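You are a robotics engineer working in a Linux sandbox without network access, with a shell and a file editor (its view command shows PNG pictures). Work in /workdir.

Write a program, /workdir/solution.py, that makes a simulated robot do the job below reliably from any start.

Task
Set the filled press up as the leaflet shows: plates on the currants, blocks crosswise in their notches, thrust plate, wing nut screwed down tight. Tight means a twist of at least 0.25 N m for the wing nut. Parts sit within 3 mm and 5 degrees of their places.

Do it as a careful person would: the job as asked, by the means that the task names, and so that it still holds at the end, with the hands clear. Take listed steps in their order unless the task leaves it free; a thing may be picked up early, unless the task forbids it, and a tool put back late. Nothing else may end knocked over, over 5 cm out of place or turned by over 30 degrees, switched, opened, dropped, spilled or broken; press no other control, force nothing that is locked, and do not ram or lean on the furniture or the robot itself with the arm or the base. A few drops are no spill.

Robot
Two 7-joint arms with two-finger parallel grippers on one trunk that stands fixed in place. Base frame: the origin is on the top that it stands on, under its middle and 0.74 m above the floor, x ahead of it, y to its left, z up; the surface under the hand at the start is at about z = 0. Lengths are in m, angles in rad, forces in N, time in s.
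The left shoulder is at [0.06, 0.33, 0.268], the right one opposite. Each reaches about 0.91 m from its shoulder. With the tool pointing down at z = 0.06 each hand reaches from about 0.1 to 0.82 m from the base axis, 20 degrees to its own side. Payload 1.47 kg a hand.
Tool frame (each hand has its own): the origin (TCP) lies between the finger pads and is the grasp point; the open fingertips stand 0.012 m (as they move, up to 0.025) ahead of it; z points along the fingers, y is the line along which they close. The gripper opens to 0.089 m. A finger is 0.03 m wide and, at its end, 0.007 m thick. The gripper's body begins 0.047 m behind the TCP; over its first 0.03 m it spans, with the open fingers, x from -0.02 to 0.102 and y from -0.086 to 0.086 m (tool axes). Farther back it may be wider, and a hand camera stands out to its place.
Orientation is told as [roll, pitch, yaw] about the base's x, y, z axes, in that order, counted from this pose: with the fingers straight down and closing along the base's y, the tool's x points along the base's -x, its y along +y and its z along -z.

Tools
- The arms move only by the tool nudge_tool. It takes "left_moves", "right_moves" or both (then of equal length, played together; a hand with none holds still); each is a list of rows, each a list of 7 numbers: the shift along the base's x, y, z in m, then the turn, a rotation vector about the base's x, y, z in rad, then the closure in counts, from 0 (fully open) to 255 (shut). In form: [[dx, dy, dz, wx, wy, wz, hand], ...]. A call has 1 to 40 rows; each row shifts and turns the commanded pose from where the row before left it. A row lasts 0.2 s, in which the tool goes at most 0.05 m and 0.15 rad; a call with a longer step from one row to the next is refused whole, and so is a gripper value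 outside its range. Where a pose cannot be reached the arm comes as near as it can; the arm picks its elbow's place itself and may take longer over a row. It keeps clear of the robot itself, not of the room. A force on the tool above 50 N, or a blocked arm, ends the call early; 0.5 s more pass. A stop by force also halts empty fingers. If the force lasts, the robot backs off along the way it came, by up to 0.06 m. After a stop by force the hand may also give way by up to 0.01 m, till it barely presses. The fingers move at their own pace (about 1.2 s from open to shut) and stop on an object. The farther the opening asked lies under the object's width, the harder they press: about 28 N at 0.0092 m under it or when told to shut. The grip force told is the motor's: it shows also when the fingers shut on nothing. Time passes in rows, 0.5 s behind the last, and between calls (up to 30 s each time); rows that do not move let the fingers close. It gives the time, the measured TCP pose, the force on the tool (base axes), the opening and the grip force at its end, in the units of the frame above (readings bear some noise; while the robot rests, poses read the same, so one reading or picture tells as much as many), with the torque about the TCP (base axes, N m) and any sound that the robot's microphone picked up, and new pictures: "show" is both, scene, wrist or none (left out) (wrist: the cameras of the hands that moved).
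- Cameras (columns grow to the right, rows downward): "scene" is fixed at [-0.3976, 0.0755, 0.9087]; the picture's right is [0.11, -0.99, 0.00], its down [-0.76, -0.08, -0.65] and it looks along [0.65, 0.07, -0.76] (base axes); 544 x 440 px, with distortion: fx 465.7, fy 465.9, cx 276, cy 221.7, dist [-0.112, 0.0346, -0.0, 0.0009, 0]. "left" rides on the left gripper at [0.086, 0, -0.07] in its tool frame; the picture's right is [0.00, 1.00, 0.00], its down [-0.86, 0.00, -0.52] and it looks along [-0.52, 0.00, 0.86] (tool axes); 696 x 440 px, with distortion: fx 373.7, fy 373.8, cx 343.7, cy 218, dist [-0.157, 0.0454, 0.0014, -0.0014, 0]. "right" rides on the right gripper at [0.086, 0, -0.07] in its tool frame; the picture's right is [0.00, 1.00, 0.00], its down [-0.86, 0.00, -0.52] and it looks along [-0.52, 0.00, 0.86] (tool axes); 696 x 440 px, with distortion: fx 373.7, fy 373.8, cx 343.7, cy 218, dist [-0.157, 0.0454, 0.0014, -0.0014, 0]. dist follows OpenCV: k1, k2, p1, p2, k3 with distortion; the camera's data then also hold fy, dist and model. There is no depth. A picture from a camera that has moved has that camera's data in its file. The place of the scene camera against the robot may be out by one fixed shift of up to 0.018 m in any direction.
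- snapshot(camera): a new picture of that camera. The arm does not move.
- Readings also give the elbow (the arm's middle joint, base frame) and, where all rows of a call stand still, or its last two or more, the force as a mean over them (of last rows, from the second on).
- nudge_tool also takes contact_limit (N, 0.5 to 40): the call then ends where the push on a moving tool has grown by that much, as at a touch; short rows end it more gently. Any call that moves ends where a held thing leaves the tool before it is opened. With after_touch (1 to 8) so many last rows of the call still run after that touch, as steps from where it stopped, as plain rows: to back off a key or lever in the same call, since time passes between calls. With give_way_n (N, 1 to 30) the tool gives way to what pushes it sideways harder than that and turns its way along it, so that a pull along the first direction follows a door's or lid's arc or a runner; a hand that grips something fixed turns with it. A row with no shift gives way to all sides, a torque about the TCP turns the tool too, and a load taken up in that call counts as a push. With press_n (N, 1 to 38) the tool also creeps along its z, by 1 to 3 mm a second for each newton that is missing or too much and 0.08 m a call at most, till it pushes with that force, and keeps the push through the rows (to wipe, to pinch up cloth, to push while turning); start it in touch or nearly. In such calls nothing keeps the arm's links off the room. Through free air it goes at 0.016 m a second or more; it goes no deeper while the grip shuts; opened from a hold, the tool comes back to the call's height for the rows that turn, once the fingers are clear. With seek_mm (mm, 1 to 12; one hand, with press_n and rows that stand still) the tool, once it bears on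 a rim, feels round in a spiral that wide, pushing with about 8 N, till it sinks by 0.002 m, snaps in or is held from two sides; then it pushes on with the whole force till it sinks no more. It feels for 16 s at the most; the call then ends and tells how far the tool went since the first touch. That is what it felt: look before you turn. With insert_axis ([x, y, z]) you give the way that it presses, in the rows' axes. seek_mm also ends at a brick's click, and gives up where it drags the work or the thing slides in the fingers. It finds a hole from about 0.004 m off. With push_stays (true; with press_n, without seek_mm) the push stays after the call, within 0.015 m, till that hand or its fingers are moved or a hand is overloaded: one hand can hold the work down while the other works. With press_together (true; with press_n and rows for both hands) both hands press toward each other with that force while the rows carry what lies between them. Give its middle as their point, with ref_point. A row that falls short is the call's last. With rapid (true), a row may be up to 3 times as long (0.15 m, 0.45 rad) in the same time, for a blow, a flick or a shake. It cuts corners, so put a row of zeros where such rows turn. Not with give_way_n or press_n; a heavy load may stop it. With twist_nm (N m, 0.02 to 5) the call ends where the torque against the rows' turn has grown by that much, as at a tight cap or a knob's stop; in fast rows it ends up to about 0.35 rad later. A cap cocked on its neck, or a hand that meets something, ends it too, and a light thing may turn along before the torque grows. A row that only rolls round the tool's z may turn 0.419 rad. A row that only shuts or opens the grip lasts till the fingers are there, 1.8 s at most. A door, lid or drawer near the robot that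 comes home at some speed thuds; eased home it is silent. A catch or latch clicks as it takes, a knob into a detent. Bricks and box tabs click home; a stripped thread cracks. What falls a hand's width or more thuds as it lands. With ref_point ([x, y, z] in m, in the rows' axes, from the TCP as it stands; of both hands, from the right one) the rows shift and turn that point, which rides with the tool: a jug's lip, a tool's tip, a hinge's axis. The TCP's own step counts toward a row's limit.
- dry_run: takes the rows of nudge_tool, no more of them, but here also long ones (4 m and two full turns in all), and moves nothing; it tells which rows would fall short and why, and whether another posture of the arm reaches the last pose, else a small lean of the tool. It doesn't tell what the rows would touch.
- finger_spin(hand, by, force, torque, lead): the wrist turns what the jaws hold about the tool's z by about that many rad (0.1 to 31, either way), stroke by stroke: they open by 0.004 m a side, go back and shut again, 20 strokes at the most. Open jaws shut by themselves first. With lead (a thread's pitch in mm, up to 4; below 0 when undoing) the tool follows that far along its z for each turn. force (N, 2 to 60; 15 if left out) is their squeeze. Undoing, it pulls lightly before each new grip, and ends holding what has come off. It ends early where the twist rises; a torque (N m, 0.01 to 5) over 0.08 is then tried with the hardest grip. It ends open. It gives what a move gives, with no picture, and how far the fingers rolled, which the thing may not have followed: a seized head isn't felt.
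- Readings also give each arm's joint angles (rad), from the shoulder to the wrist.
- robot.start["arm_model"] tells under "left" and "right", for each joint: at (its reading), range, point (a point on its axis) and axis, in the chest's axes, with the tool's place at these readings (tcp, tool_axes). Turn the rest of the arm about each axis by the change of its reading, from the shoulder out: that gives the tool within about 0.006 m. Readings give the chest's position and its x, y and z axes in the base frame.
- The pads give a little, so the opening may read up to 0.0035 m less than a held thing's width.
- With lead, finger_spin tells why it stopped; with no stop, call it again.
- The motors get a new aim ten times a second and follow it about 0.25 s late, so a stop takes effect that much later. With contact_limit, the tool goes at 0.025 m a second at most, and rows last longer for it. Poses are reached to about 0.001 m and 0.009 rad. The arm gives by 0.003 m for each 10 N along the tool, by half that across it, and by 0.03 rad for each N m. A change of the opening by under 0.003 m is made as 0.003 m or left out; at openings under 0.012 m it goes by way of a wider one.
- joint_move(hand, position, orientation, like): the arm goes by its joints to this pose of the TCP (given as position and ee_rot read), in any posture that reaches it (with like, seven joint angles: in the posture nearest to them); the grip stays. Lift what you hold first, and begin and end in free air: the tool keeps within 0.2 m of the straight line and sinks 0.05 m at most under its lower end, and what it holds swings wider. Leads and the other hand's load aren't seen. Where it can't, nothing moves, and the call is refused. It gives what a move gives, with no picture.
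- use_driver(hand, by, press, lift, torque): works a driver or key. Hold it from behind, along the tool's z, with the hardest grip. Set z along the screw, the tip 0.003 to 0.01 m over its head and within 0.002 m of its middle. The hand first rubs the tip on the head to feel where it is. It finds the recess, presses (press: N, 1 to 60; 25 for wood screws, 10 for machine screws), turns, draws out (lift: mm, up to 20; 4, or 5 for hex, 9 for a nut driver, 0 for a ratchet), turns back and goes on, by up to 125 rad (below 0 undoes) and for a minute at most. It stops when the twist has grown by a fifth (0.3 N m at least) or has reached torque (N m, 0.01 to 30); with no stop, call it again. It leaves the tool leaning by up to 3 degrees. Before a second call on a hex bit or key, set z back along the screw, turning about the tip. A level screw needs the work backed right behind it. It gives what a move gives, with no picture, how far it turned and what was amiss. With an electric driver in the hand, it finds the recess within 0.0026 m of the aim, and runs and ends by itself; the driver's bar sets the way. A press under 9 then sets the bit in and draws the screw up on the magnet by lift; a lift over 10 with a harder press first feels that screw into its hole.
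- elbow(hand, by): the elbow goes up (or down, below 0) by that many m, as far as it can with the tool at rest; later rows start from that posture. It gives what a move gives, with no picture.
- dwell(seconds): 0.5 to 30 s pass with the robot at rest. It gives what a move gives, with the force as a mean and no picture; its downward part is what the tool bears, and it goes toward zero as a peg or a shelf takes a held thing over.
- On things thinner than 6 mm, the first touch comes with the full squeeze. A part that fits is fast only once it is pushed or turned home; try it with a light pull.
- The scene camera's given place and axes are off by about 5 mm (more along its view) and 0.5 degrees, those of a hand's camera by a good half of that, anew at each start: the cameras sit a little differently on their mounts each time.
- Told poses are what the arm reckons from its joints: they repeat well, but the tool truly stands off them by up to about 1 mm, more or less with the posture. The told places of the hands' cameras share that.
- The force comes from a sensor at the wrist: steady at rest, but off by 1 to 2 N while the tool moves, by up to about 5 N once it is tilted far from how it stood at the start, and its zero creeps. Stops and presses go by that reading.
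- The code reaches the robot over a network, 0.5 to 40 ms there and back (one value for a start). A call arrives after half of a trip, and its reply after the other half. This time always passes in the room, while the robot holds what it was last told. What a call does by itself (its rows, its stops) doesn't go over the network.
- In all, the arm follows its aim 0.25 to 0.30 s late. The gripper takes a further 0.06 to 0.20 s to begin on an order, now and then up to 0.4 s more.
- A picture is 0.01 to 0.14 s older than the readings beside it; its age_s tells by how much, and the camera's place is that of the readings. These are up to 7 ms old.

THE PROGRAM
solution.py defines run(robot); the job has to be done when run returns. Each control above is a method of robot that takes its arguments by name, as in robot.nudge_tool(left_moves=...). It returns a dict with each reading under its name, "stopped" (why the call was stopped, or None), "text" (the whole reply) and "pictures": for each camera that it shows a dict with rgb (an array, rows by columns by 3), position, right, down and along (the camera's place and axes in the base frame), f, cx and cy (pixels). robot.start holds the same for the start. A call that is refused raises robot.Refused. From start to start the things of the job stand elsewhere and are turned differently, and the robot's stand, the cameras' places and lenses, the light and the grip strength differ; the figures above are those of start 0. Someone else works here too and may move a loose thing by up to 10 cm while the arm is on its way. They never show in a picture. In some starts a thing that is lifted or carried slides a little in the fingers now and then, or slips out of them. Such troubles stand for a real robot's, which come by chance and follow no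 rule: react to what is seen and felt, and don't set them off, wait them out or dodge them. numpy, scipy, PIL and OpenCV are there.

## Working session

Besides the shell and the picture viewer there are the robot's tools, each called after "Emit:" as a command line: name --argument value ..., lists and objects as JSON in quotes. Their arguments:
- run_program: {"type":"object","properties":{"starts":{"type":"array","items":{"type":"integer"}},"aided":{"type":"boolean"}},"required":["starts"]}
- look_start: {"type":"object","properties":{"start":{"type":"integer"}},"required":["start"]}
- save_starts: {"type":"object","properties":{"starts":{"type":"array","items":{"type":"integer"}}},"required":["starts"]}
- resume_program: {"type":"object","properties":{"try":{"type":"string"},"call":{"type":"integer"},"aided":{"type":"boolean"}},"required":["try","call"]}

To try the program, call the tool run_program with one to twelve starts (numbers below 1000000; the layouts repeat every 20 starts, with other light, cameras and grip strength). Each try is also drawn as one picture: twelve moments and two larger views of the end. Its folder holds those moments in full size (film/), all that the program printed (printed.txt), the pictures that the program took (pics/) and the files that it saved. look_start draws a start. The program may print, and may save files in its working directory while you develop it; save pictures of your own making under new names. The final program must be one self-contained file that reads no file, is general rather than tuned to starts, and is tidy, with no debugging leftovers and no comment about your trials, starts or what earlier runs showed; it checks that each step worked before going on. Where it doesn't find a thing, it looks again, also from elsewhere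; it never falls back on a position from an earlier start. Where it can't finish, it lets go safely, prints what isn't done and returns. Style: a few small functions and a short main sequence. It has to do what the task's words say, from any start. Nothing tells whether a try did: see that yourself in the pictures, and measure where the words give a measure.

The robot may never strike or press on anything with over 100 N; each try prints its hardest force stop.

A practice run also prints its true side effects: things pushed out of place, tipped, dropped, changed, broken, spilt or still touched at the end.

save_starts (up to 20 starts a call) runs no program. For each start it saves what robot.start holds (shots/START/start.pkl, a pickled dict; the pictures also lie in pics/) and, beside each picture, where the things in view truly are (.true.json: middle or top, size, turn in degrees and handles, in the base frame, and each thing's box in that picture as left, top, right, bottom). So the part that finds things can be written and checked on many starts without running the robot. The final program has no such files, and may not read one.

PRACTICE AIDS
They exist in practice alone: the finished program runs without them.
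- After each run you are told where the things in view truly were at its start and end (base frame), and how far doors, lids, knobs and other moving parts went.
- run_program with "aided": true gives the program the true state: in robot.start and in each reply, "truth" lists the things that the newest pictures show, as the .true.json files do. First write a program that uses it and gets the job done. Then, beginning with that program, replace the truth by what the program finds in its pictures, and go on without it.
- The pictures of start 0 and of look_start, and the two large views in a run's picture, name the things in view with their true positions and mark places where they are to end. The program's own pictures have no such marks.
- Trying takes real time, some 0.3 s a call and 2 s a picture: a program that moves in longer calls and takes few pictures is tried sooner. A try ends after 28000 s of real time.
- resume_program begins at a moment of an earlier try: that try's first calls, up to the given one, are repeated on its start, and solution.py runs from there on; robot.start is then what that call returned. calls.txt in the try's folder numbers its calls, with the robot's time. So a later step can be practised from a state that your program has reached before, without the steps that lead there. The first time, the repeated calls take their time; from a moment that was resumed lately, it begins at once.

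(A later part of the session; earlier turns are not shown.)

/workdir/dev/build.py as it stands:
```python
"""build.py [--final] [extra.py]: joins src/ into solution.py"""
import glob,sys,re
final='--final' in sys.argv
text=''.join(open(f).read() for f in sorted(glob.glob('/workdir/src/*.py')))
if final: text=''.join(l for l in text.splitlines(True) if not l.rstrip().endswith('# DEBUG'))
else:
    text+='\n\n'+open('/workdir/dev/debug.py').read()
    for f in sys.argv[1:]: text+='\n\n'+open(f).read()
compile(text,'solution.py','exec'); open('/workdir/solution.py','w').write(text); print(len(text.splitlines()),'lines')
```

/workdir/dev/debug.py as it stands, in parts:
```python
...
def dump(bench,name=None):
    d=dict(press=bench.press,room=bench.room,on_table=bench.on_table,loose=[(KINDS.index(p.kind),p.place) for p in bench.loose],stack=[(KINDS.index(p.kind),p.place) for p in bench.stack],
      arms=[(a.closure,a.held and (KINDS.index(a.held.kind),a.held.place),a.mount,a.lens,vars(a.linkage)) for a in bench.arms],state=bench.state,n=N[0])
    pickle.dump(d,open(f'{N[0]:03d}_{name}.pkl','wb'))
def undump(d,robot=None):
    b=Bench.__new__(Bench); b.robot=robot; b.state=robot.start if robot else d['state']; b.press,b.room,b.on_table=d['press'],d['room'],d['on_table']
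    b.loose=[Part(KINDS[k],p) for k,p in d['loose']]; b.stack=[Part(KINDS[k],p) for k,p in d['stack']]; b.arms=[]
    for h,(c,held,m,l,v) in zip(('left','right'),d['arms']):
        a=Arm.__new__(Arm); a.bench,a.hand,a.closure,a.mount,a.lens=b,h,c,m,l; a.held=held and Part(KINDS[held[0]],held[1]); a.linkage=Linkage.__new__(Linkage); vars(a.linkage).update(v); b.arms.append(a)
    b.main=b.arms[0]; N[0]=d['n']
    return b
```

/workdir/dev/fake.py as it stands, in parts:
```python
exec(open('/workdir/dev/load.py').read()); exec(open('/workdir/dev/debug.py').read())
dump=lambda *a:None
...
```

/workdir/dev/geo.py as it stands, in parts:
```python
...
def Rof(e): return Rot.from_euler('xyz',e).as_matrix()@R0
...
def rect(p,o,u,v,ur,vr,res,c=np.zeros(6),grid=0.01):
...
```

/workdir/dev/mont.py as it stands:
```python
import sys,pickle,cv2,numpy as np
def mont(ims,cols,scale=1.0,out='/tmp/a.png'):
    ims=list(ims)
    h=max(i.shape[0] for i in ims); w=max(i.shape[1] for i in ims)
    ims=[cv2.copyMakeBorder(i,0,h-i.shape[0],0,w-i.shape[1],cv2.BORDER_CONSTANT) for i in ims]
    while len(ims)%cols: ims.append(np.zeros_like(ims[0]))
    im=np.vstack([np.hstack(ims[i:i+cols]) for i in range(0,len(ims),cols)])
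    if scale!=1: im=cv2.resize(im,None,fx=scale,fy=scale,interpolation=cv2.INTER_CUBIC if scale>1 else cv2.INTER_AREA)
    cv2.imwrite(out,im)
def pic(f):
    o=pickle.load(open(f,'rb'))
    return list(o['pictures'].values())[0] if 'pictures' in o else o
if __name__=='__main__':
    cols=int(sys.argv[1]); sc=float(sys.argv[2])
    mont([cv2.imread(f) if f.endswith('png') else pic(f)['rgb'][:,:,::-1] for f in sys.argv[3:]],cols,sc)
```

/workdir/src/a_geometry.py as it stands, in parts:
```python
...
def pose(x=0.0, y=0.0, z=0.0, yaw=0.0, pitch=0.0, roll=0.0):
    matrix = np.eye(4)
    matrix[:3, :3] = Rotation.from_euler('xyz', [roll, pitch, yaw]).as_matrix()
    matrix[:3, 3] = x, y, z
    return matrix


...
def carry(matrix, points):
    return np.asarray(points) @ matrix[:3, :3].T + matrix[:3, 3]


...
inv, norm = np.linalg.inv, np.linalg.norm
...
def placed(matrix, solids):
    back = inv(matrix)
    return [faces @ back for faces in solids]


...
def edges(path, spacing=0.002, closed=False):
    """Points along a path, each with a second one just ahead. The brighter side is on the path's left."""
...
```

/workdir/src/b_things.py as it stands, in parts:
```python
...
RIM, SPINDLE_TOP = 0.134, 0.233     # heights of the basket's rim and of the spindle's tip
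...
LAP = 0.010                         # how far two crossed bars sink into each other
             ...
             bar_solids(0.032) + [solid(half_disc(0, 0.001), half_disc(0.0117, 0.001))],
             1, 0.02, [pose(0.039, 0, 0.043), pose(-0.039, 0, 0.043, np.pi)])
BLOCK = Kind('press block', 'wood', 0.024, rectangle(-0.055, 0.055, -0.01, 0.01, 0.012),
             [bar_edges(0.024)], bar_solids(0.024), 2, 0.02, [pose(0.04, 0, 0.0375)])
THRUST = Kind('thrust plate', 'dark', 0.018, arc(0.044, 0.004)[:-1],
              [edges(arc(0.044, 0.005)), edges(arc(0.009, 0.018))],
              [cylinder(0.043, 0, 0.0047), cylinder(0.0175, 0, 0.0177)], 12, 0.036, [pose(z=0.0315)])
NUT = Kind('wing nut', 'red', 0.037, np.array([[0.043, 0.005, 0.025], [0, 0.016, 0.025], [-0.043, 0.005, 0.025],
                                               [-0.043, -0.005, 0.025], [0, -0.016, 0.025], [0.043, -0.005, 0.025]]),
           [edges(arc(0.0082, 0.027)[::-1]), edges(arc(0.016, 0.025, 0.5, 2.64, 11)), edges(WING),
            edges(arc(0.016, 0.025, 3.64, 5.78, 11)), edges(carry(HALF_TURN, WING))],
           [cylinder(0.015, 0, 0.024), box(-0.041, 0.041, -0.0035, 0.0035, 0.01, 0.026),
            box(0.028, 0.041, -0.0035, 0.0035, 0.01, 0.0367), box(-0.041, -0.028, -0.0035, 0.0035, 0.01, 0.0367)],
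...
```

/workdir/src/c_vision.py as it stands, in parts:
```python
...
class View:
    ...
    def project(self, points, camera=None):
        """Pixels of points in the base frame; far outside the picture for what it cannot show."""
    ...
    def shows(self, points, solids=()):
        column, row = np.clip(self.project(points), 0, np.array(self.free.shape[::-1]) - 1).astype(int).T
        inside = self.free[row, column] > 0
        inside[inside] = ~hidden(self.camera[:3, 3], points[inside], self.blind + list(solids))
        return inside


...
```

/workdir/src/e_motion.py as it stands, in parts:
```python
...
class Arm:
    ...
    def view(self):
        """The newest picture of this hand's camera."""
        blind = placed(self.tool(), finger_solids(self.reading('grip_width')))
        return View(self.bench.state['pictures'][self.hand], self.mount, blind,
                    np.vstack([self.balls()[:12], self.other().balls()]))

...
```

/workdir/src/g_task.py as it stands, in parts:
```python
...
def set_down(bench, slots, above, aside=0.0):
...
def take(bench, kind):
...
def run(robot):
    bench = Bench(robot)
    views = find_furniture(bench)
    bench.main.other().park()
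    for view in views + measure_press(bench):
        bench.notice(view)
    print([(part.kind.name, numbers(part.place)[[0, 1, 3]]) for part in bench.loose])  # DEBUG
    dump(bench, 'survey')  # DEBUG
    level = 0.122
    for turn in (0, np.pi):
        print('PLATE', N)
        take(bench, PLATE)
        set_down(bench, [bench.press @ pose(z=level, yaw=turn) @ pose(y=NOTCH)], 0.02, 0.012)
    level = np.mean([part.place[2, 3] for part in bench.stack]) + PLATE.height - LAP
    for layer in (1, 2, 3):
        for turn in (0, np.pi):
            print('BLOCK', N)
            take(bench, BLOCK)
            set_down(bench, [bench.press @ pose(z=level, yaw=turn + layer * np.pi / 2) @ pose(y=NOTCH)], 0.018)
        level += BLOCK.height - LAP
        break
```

View /workdir/runs/010_start11/film.png

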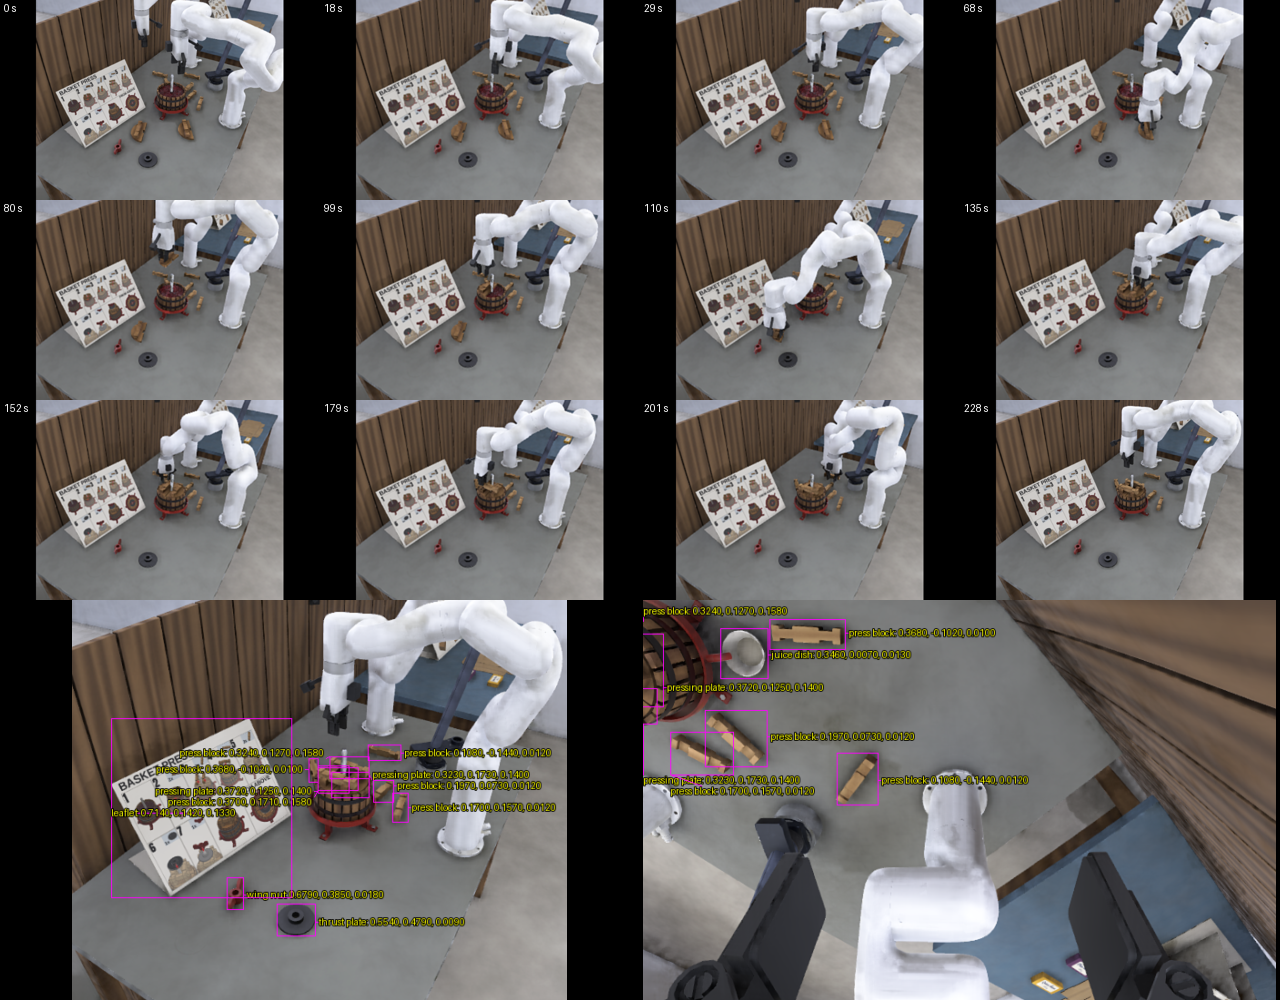

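```bash
cd /workdir && cat >> dev/load.py <<'E'
exec(open('/workdir/dev/debug.py').read())
def load(f): return undump(pickle.load(open(glob.glob(f'/workdir/runs/{f}*.pkl')[0],'rb')))
def over(view,items,crop=None,k=1.0,solids=()):
    im=view.picture['rgb'][:,:,::-1]; x0,y0,x1,y1=crop or (0,0,696,440); im=cv2.resize(im[y0:y1,x0:x1],None,fx=k,fy=k,interpolation=cv2.INTER_CUBIC)
    for (kind,place),c in zip(items,[(0,255,0),(255,0,0),(0,255,255),(255,255,0)]*5):
        P=carry(place,kind.edges[:,0]); P=P[view.shows(P,list(solids)+placed(place,kind.solids))]
        for q in view.project(P): cv2.circle(im,tuple(((q-[x0,y0]+0.5)*k-0.5).round().astype(int)),1,c,-1)
    return im
E
sed -i "s#exec(open('/workdir/dev/load.py').read()); exec(open('/workdir/dev/debug.py').read())#exec(open('/workdir/dev/load.py').read())#" dev/fake.py
cat > /tmp/t.py <<'E'
exec(open('/workdir/dev/load.py').read())
ims=[]
for n in (57,64,91,94,97,100,119,122):
    b=load(f'010_start11/{n:03d}'); a=b.main; v=a.view(); ims.append(over(v,[(a.held.kind,v.told@inv(a.lens)@a.held.place)],(220,170,470,440),1.8))
mont(ims,4)
E
python3 /tmp/t.py
```

```text
(no output)
```

View /tmp/a.png

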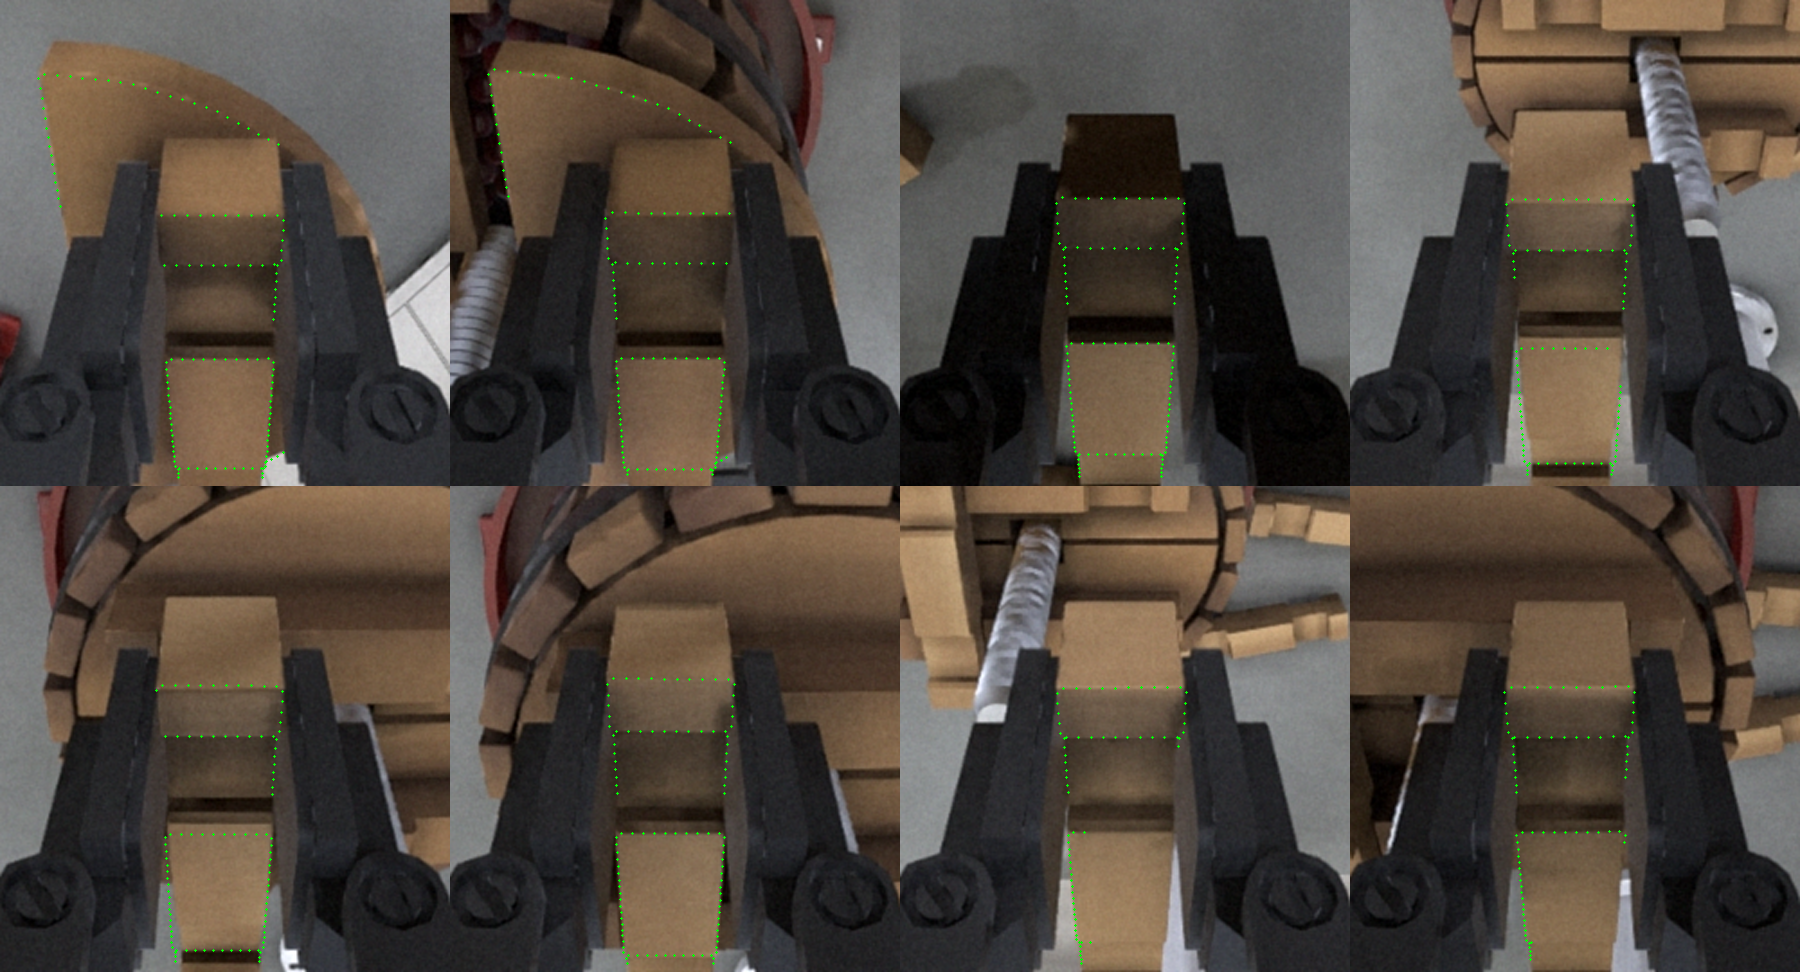

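```bash
cd /workdir && cat > /tmp/t.py <<'E'
from geo import *
import pickle
ims=[]
for n in ('gx197','gy197'):
    o=pickle.load(open(f'runs/008_start11/{n}.pkl','rb')); s=o['state']; R=Rof(s['right_ee_rot']); t=np.array(s['right_position'])
    c=np.array([0.4,0.1,4.7,0.24*0,0,0])/1000
    ims.append(rect(o['pictures']['left'],t+(0 if n=='gx197' else 0.0)*R[:,0],R[:,0] if n=='gx197' else R[:,1],-R[:,2],(-0.09,0.13),(-0.04,0.14),0.0003,c,grid=0.01))
mont(ims,2)
E
PYTHONPATH=$PYTHONPATH:dev python3 /tmp/t.py
```

```text
(no output)
```

View /tmp/a.png

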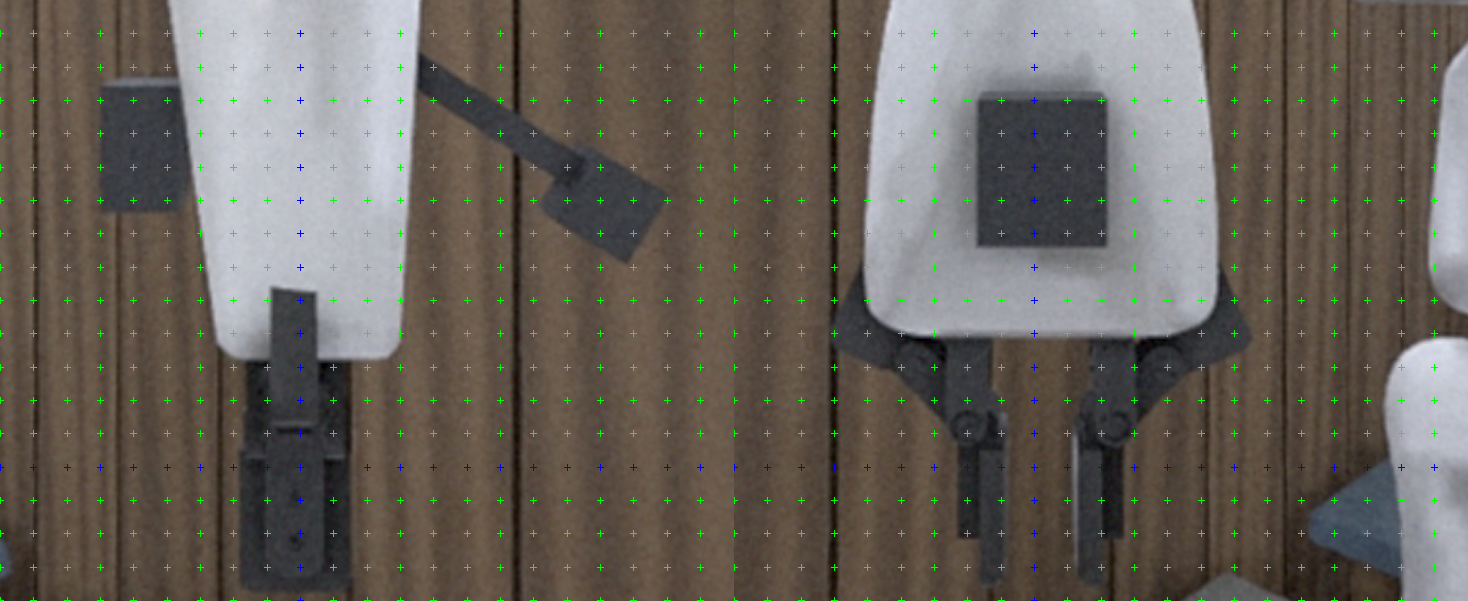

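```bash
cd /workdir && python3 - <<'E'
p='src/b_things.py'; s=open(p).read()
s=s.replace("[pose(0.039, 0, 0.043), pose(-0.039, 0, 0.043, np.pi)]","[pose(-0.039, 0, 0.043), pose(0.039, 0, 0.043, np.pi)]").replace("[pose(0.04, 0, 0.0375)]","[pose(-0.038, 0, 0.0375)]")
open(p,'w').write(s)
p='src/g_task.py'; s=open(p).read()
s=s.replace("level = 0.122","level = 0.124").replace("        level += BLOCK.height - LAP\n        break\n","""        level += BLOCK.height - LAP
    print('THRUST', N)
    take(bench, THRUST)
    level += LAP
    set_down(bench, [bench.press @ pose(z=level)], SPINDLE_TOP + 0.008 - level)
    print('NUT', N)
    take(bench, NUT)
    dump(bench, 'nut')
""")
s=s.replace("            print('BLOCK', N)\n","            print('BLOCK', N)\n            if not any(part.kind is BLOCK for part in bench.loose): continue\n")
open(p,'w').write(s)
E
python3 dev/build.py
```

```text
897 lines
```

Emit:
run_program --starts '[31,13,2]'

```text
start 31: the program crashed; ended at 83 s after 33 calls; force stops 0; side effects: none; picture: runs/011_start31/film.png
truly, at the start (base frame, m): pressing plate middle [0.328, 0.341, 0.016], turned -99.0 degrees; pressing plate middle [0.565, 0.29, 0.016], turned -114.0 degrees; press block middle [0.197, 0.073, 0.012], turned 38.0 degrees; press block middle [0.182, -0.016, 0.012], turned -140.0 degrees; press block middle [0.296, -0.087, 0.012], turned -87.0 degrees; press block middle [0.317, -0.216, 0.012], turned -41.0 degrees; press block middle [0.17, 0.157, 0.012], turned -123.0 degrees; press block middle [0.108, -0.144, 0.012], turned -40.0 degrees; thrust plate middle [0.554, 0.479, 0.009], turned -138.0 degrees; wing nut middle [0.679, 0.385, 0.018], turned -116.0 degrees; juice dish middle [0.346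, 0.007, 0.013], turned -135.0 degrees
truly, at the end (base frame, m): pressing plate middle [0.328, 0.341, 0.016], turned -99.0 degrees; pressing plate middle [0.475, 0.063, 0.026], turned -97.0 degrees; press block middle [0.197, 0.073, 0.012], turned 38.0 degrees; press block middle [0.182, -0.016, 0.012], turned -140.0 degrees; press block middle [0.296, -0.087, 0.012], turned -87.0 degrees; press block middle [0.317, -0.216, 0.012], turned -41.0 degrees; press block middle [0.17, 0.157, 0.012], turned -123.0 degrees; press block middle [0.108, -0.144, 0.012], turned -40.0 degrees; thrust plate middle [0.554, 0.479, 0.009], turned -138.0 degrees; wing nut middle [0.679, 0.385, 0.018], turned -116.0 degrees; juice dish middle [0.346, 0.007, 0.013], turned -135.0 degrees; leaflet middle [0.716, 0.14, 0.133], turned -145.0 degrees
furniture 0.69100326 1.0799189
wall 0.8292949 [156.5 431.3 0.0 | -44.00 0.00 0.00]
press 0.7965147 -2.356194490192345 0.9237379162191193 [ 0.3461  0.1487  0.     -2.3549  0.      0.    ] mount [-0.4284 -1.7657  4.4576  2.7135  2.9379 -3.2431]
[('press block', array([ 0.1825, -0.0152,  0.6986])), ('press block', array([ 0.2965, -0.0862,  1.6262])), ('press block', array([ 0.1087, -0.1429,  2.4475])), ('press block', array([0.1852, 0.0639, 0.6806])), ('press block', array([0.1705, 0.1573, 0.9924])), ('pressing plate', array([ 0.5619,  0.2914, -1.9826])), ('pressing plate', array([ 0.3246,  0.3416, -1.7272])), ('press block', array([ 0.3145, -0.2117,  2.4328])), ('wing nut', array([0.6779, 0.3862, 1.1252])), ('thrust plate', array([0.5534, 0.4794, 0.0175]))]
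PLATE [21]
  seen [561.9 291.4 0.0 | -113.59 0.00 0.00] was off by [0.0 0.0 0.0 | 0.00 0.00 0.00]
  at grip False 0.6473214285714286 [-0.0003 -0.0005  0.0001 -0.0046 -0.0056  0.007 ]
  width 0.0201 28.1 [-39.4 0.2 -43.4 | -0.51 -0.40 -0.40]
  held [-39.5 -0.2 -43.7 | 0.15 -0.59 -0.25] share 0.78 F [ 0.2  0.2 -0.4]
   call 33 joint_move stopped: stopped (left hand): the held thing left the tool; the commanded pose is now the measured one
   call 33 ['heard: thud']
Traceback (most recent call last):
  File "solution.py", line 860, in run
    set_down(bench, [bench.press @ pose(z=level, yaw=turn) @ pose(y=NOTCH)], 0.02, 0.012)
    ~~~~~~~~^^^^^^^^^^^^^^^^^^^^^^^^^^^^^^^^^^^^^^^^^^^^^^^^^^^^^^^^^^^^^^^^^^^^^^^^^^^^^
  File "solution.py", line 815, in set_down
    slot = carry_to(bench, slots)
  File "solution.py", line 810, in carry_to
    return slots[arm.travel(arm.options(paths, bench.room, arm.held.kind.width, arm.held))]
                 ~~~~~~~~~~^^^^^^^^^^^^^^^^^^^^^^^^^^^^^^^^^^^^^^^^^^^^^^^^^^^^^^^^^^^^^^^
  File "solution.py", line 588, in travel
    self.swing(posture)
    ~~~~~~~~~~^^^^^^^^^
  File "solution.py", line 578, in swing
    self.check_hold()
    ~~~~~~~~~~~~~~~^^
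  File "solution.py", line 619, in check_hold
    raise Trouble(f'the {name} slipped out of the fingers')
<run_path>.Trouble: the pressing plate slipped out of the fingers

start 13: the program crashed; ended at 210 s after 115 calls; force stops 0; side effects: none; picture: runs/011_start13/film.png
truly, at the start (base frame, m): pressing plate middle [0.466, 0.467, 0.016], turned -168.0 degrees; pressing plate middle [0.558, 0.353, 0.016], turned -122.0 degrees; press block middle [0.335, 0.387, 0.012], turned -160.0 degrees; press block middle [0.22, 0.079, 0.012], turned 59.0 degrees; press block middle [0.211, -0.072, 0.012], turned 60.0 degrees; press block middle [0.216, 0.244, 0.012], turned -175.0 degrees; press block middle [0.376, -0.202, 0.012], turned -60.0 degrees; press block middle [0.334, -0.008, 0.012], turned -129.0 degrees; thrust plate middle [0.669, 0.472, 0.009], turned -48.0 degrees; wing nut middle [0.755, 0.403, 0.018], turned -167.0 degrees; juice dish middle [0.417, 0.078, 0.013], turned -135.0 degrees
truly, at the end (base frame, m): pressing plate middle [0.441, 0.195, 0.14], turned -135.0 degrees; pressing plate middle [0.392, 0.243, 0.14], turned 45.0 degrees; press block middle [0.335, 0.387, 0.012], turned -160.0 degrees; press block middle [0.22, 0.079, 0.012], turned 59.0 degrees; press block middle [0.211, -0.072, 0.012], turned 60.0 degrees; press block middle [0.216, 0.244, 0.012], turned -175.0 degrees; press block middle [0.376, -0.202, 0.012], turned -60.0 degrees; press block middle [0.334, -0.008, 0.012], turned -129.0 degrees; thrust plate middle [0.669, 0.472, 0.009], turned -48.0 degrees; wing nut middle [0.755, 0.403, 0.018], turned -167.0 degrees; juice dish middle [0.417, 0.078, 0.013], turned -135.0 degrees
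0.1  0.4 -0.9]
  staves 0.37777777777777777 [0.6 0.9 0.0 | 0.03 0.00 0.00]
  over [0.1 0.0 19.5 | -0.03 0.36 0.08] [-0.1  0.2 -1. ]
  down True [0.4 -0.7 2.5 | -0.03 -0.04 0.08] [-0.2  0.   0.5] [-0.15  0.01  0.01]
  held [-36.5 -0.0 -43.1 | 179.69 2.13 -0.07] share 0.65 F [-0.2 -0.1  0.5]
  lies [-1.3 0.1 -0.1 | 0.26 -0.78 0.55] share 0.94 [393.4 242.5 123.9 | 45.20 -0.78 0.55]
BLOCK [71]
  seen [326.1 383.9 0.0 | 19.76 0.00 0.00] was off by [-10.3 -1.4 0.0 | -0.10 0.00 0.00]
  at grip False 0.4015151515151515 [-0.0002 -0.0002 -0.0002 -0.0019 -0.0007  0.0002]
the press block is not between the fingers
  seen [326.1 383.9 0.0 | 19.76 0.00 0.00] was off by [0.0 0.0 0.0 | 0.00 0.00 0.00]
  at grip False 0.3787878787878788 [ 0.001   0.0003 -0.     -0.0019 -0.0007 -0.0003]
the press block is not between the fingers
  seen [326.1 383.9 0.0 | 19.76 0.00 0.00] was off by [0.0 0.0 0.0 | 0.00 0.00 0.00]
  at grip False 0.3787878787878788 [-0.0005  0.0003 -0.0003 -0.0022  0.0003 -0.0076]
the press block is not between the fingers
  seen [326.1 383.9 0.0 | 19.76 0.00 0.00] was off by [0.0 0.0 0.0 | 0.00 0.00 0.00]
  at grip False 0.4015151515151515 [-0.0005  0.0001  0.0001 -0.0019 -0.0007  0.0023]
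the press block is not between the fingers
  seen [326.1 383.9 0.0 | 19.76 0.00 0.00] was off by [0.0 0.0 0.0 | 0.00 0.00 0.00]
  at grip False 0.4015151515151515 [ 0.0001  0.      0.0004  0.0064 -0.003  -0.0085]
the press block is not between the fingers
  seen [326.1 383.9 0.0 | 19.76 0.00 0.00] was off by [0.0 0.0 0.0 | 0.00 0.00 0.00]
  at grip False 0.44696969696969696 [-0.0014 -0.0003 -0.0001 -0.0026  0.0012  0.0017]
the press block is not between the fingers
Traceback (most recent call last):
  File "solution.py", line 867, in run
    set_down(bench, [bench.press @ pose(z=level, yaw=turn + layer * np.pi / 2) @ pose(y=NOTCH)], 0.018)
    ~~~~~~~~^^^^^^^^^^^^^^^^^^^^^^^^^^^^^^^^^^^^^^^^^^^^^^^^^^^^^^^^^^^^^^^^^^^^^^^^^^^^^^^^^^^^^^^^^^^
  File "solution.py", line 815, in set_down
    slot = carry_to(bench, slots)
  File "solution.py", line 807, in carry_to
    slots = [slot @ turn for slot in slots for turn in arm.held.kind.turns]
                                                       ^^^^^^^^^^^^^
AttributeError: 'NoneType' object has no attribute 'kind'

start 2: the program crashed; ended at 221 s after 116 calls; force stops 0; side effects: none; picture: runs/011_start2/film.png
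truly, at the start (base frame, m): pressing plate middle [0.431, 0.384, 0.016], turned 135.0 degrees; pressing plate middle [0.542, 0.452, 0.016], turned -14.0 degrees; press block middle [0.22, 0.17, 0.012], turned 129.0 degrees; press block middle [0.275, 0.353, 0.012], turned 64.0 degrees; press block middle [0.185, 0.062, 0.012], turned -55.0 degrees; press block middle [0.096, -0.129, 0.012], turned -5.0 degrees; press block middle [0.394, -0.088, 0.012], turned -57.0 degrees; press block middle [0.289, -0.14, 0.012], turned 119.0 degrees; thrust plate middle [0.737, 0.495, 0.009], turned -19.0 degrees; wing nut middle [0.629, 0.553, 0.018], turned -93.0 degrees; juice dish middle [0.417, 0.078, 0.013], turned -135.0 degrees
truly, at the end (base frame, m): pressing plate middle [0.442, 0.194, 0.14], turned -135.0 degrees; pressing plate middle [0.394, 0.244, 0.14], turned 45.0 degrees; press block middle [0.22, 0.17, 0.012], turned 129.0 degrees; press block middle [0.275, 0.353, 0.012], turned 64.0 degrees; press block middle [0.185, 0.062, 0.012], turned -55.0 degrees; press block middle [0.096, -0.129, 0.012], turned -5.0 degrees; press block middle [0.394, -0.088, 0.012], turned -57.0 degrees; press block middle [0.289, -0.14, 0.012], turned 119.0 degrees; thrust plate middle [0.737, 0.495, 0.009], turned -19.0 degrees; wing nut middle [0.629, 0.553, 0.018], turned -93.0 degrees; juice dish middle [0.417, 0.078, 0.013], turned -135.0 degrees
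1] share 0.82 F [ 0.2 -0.1 -0.7]
  staves 0.3631578947368421 [0.4 0.7 0.0 | 0.01 0.00 0.00]
  over [0.2 -1.0 20.3 | -0.25 -0.04 -0.06] [-0.3  0.1 -1. ]
  down True [0.1 -0.3 -0.4 | -0.02 -0.04 0.11] [0.2 0.3 0.6] [-0.03  0.02 -0.01]
  held [-37.2 -0.4 -43.8 | 179.75 0.27 0.54] share 0.78 F [0.  0.3 0.2]
  lies [1.0 -1.2 -0.7 | -0.03 -0.23 0.35] share 0.94 [396.9 242.1 123.3 | 44.60 -0.23 0.35]
BLOCK [73]
  seen [278.0 359.7 -0.0 | 64.12 0.00 0.00] was off by [6.8 0.3 0.0 | 0.04 0.00 0.00]
  at grip False 0.36764705882352944 [ 0.0001 -0.0003 -0.0005 -0.0035 -0.0027  0.0057]
the press block is not between the fingers
  seen [278.0 359.7 -0.0 | 64.12 0.00 0.00] was off by [0.0 -0.0 0.0 | -0.00 0.00 0.00]
  at grip False 0.375 [-0.0003 -0.0008  0.0003 -0.0018 -0.0014  0.0051]
the press block is not between the fingers
  seen [278.0 359.7 -0.0 | 64.12 0.00 0.00] was off by [0.0 -0.0 0.0 | -0.00 0.00 0.00]
  at grip False 0.391304347826087 [-0.0006  0.0001  0.0003 -0.0027 -0.0009  0.0057]
the press block is not between the fingers
  seen [278.0 359.7 -0.0 | 64.12 0.00 0.00] was off by [0.0 -0.0 0.0 | -0.00 0.00 0.00]
  at grip False 0.3695652173913043 [ 0.0001 -0.0007  0.0005 -0.0013 -0.0027 -0.0086]
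the press block is not between the fingers
  seen [278.0 359.7 -0.0 | 64.12 0.00 0.00] was off by [0.0 -0.0 0.0 | -0.00 0.00 0.00]
  at grip False 0.3695652173913043 [-0.0007  0.0002 -0.0001  0.0063 -0.0031  0.0053]
the press block is not between the fingers
  seen [278.0 359.7 -0.0 | 64.12 0.00 0.00] was off by [0.0 -0.0 0.0 | -0.00 0.00 0.00]
  at grip False 0.375 [-0.0006 -0.0007  0.0004  0.0054 -0.0049 -0.0055]
the press block is not between the fingers
Traceback (most recent call last):
  File "solution.py", line 867, in run
    set_down(bench, [bench.press @ pose(z=level, yaw=turn + layer * np.pi / 2) @ pose(y=NOTCH)], 0.018)
    ~~~~~~~~^^^^^^^^^^^^^^^^^^^^^^^^^^^^^^^^^^^^^^^^^^^^^^^^^^^^^^^^^^^^^^^^^^^^^^^^^^^^^^^^^^^^^^^^^^^
  File "solution.py", line 815, in set_down
    slot = carry_to(bench, slots)
  File "solution.py", line 807, in carry_to
    slots = [slot @ turn for slot in slots for turn in arm.held.kind.turns]
                                                       ^^^^^^^^^^^^^
AttributeError: 'NoneType' object has no attribute 'kind'
```

```bash
cd /workdir && tail -5 runs/011_start31/calls.txt | cut -c1-300; ls runs/011_start31/film; cat > /tmp/t.py <<'E'
exec(open('/workdir/dev/load.py').read())
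ims=[]
for f in sorted(glob.glob('runs/011_start13/*hover.pkl'))[2:3]+sorted(glob.glob('runs/011_start13/*grip.pkl'))[2:3]+sorted(glob.glob('runs/011_start2/*hover.pkl'))[2:3]:
    b=load(f[5:-4]); a=b.main; v=a.view(); ims.append(over(v,[(p.kind,p.place) for p in b.loose]))
for f in sorted(glob.glob('runs/011_start13/*held.pkl'))[4:7]:
    b=load(f[5:-4]); a=b.main; v=a.view(); ims.append(over(v,[(a.held.kind,v.told@inv(a.lens)@a.held.place)]))
f=sorted(glob.glob('runs/011_start31/film/*'))
ims+=[cv2.resize(cv2.imread(x),None,fx=0.9,fy=0.9)[:440,:696] for x in f[-3:]]
mont(ims,3,0.9)
E
python3 /tmp/t.py
```

```text
29 78.3 s nudge_tool
30 79.7 s nudge_tool
31 80.8 s nudge_tool
32 81.6 s nudge_tool
33 83.5 s joint_move
00_0s.png
01_5s.png
02_11s.png
03_19s.png
04_25s.png
05_31s.png
06_31s.png
07_36s.png
08_67s.png
09_74s.png
10_80s.png
11_83s.png
```

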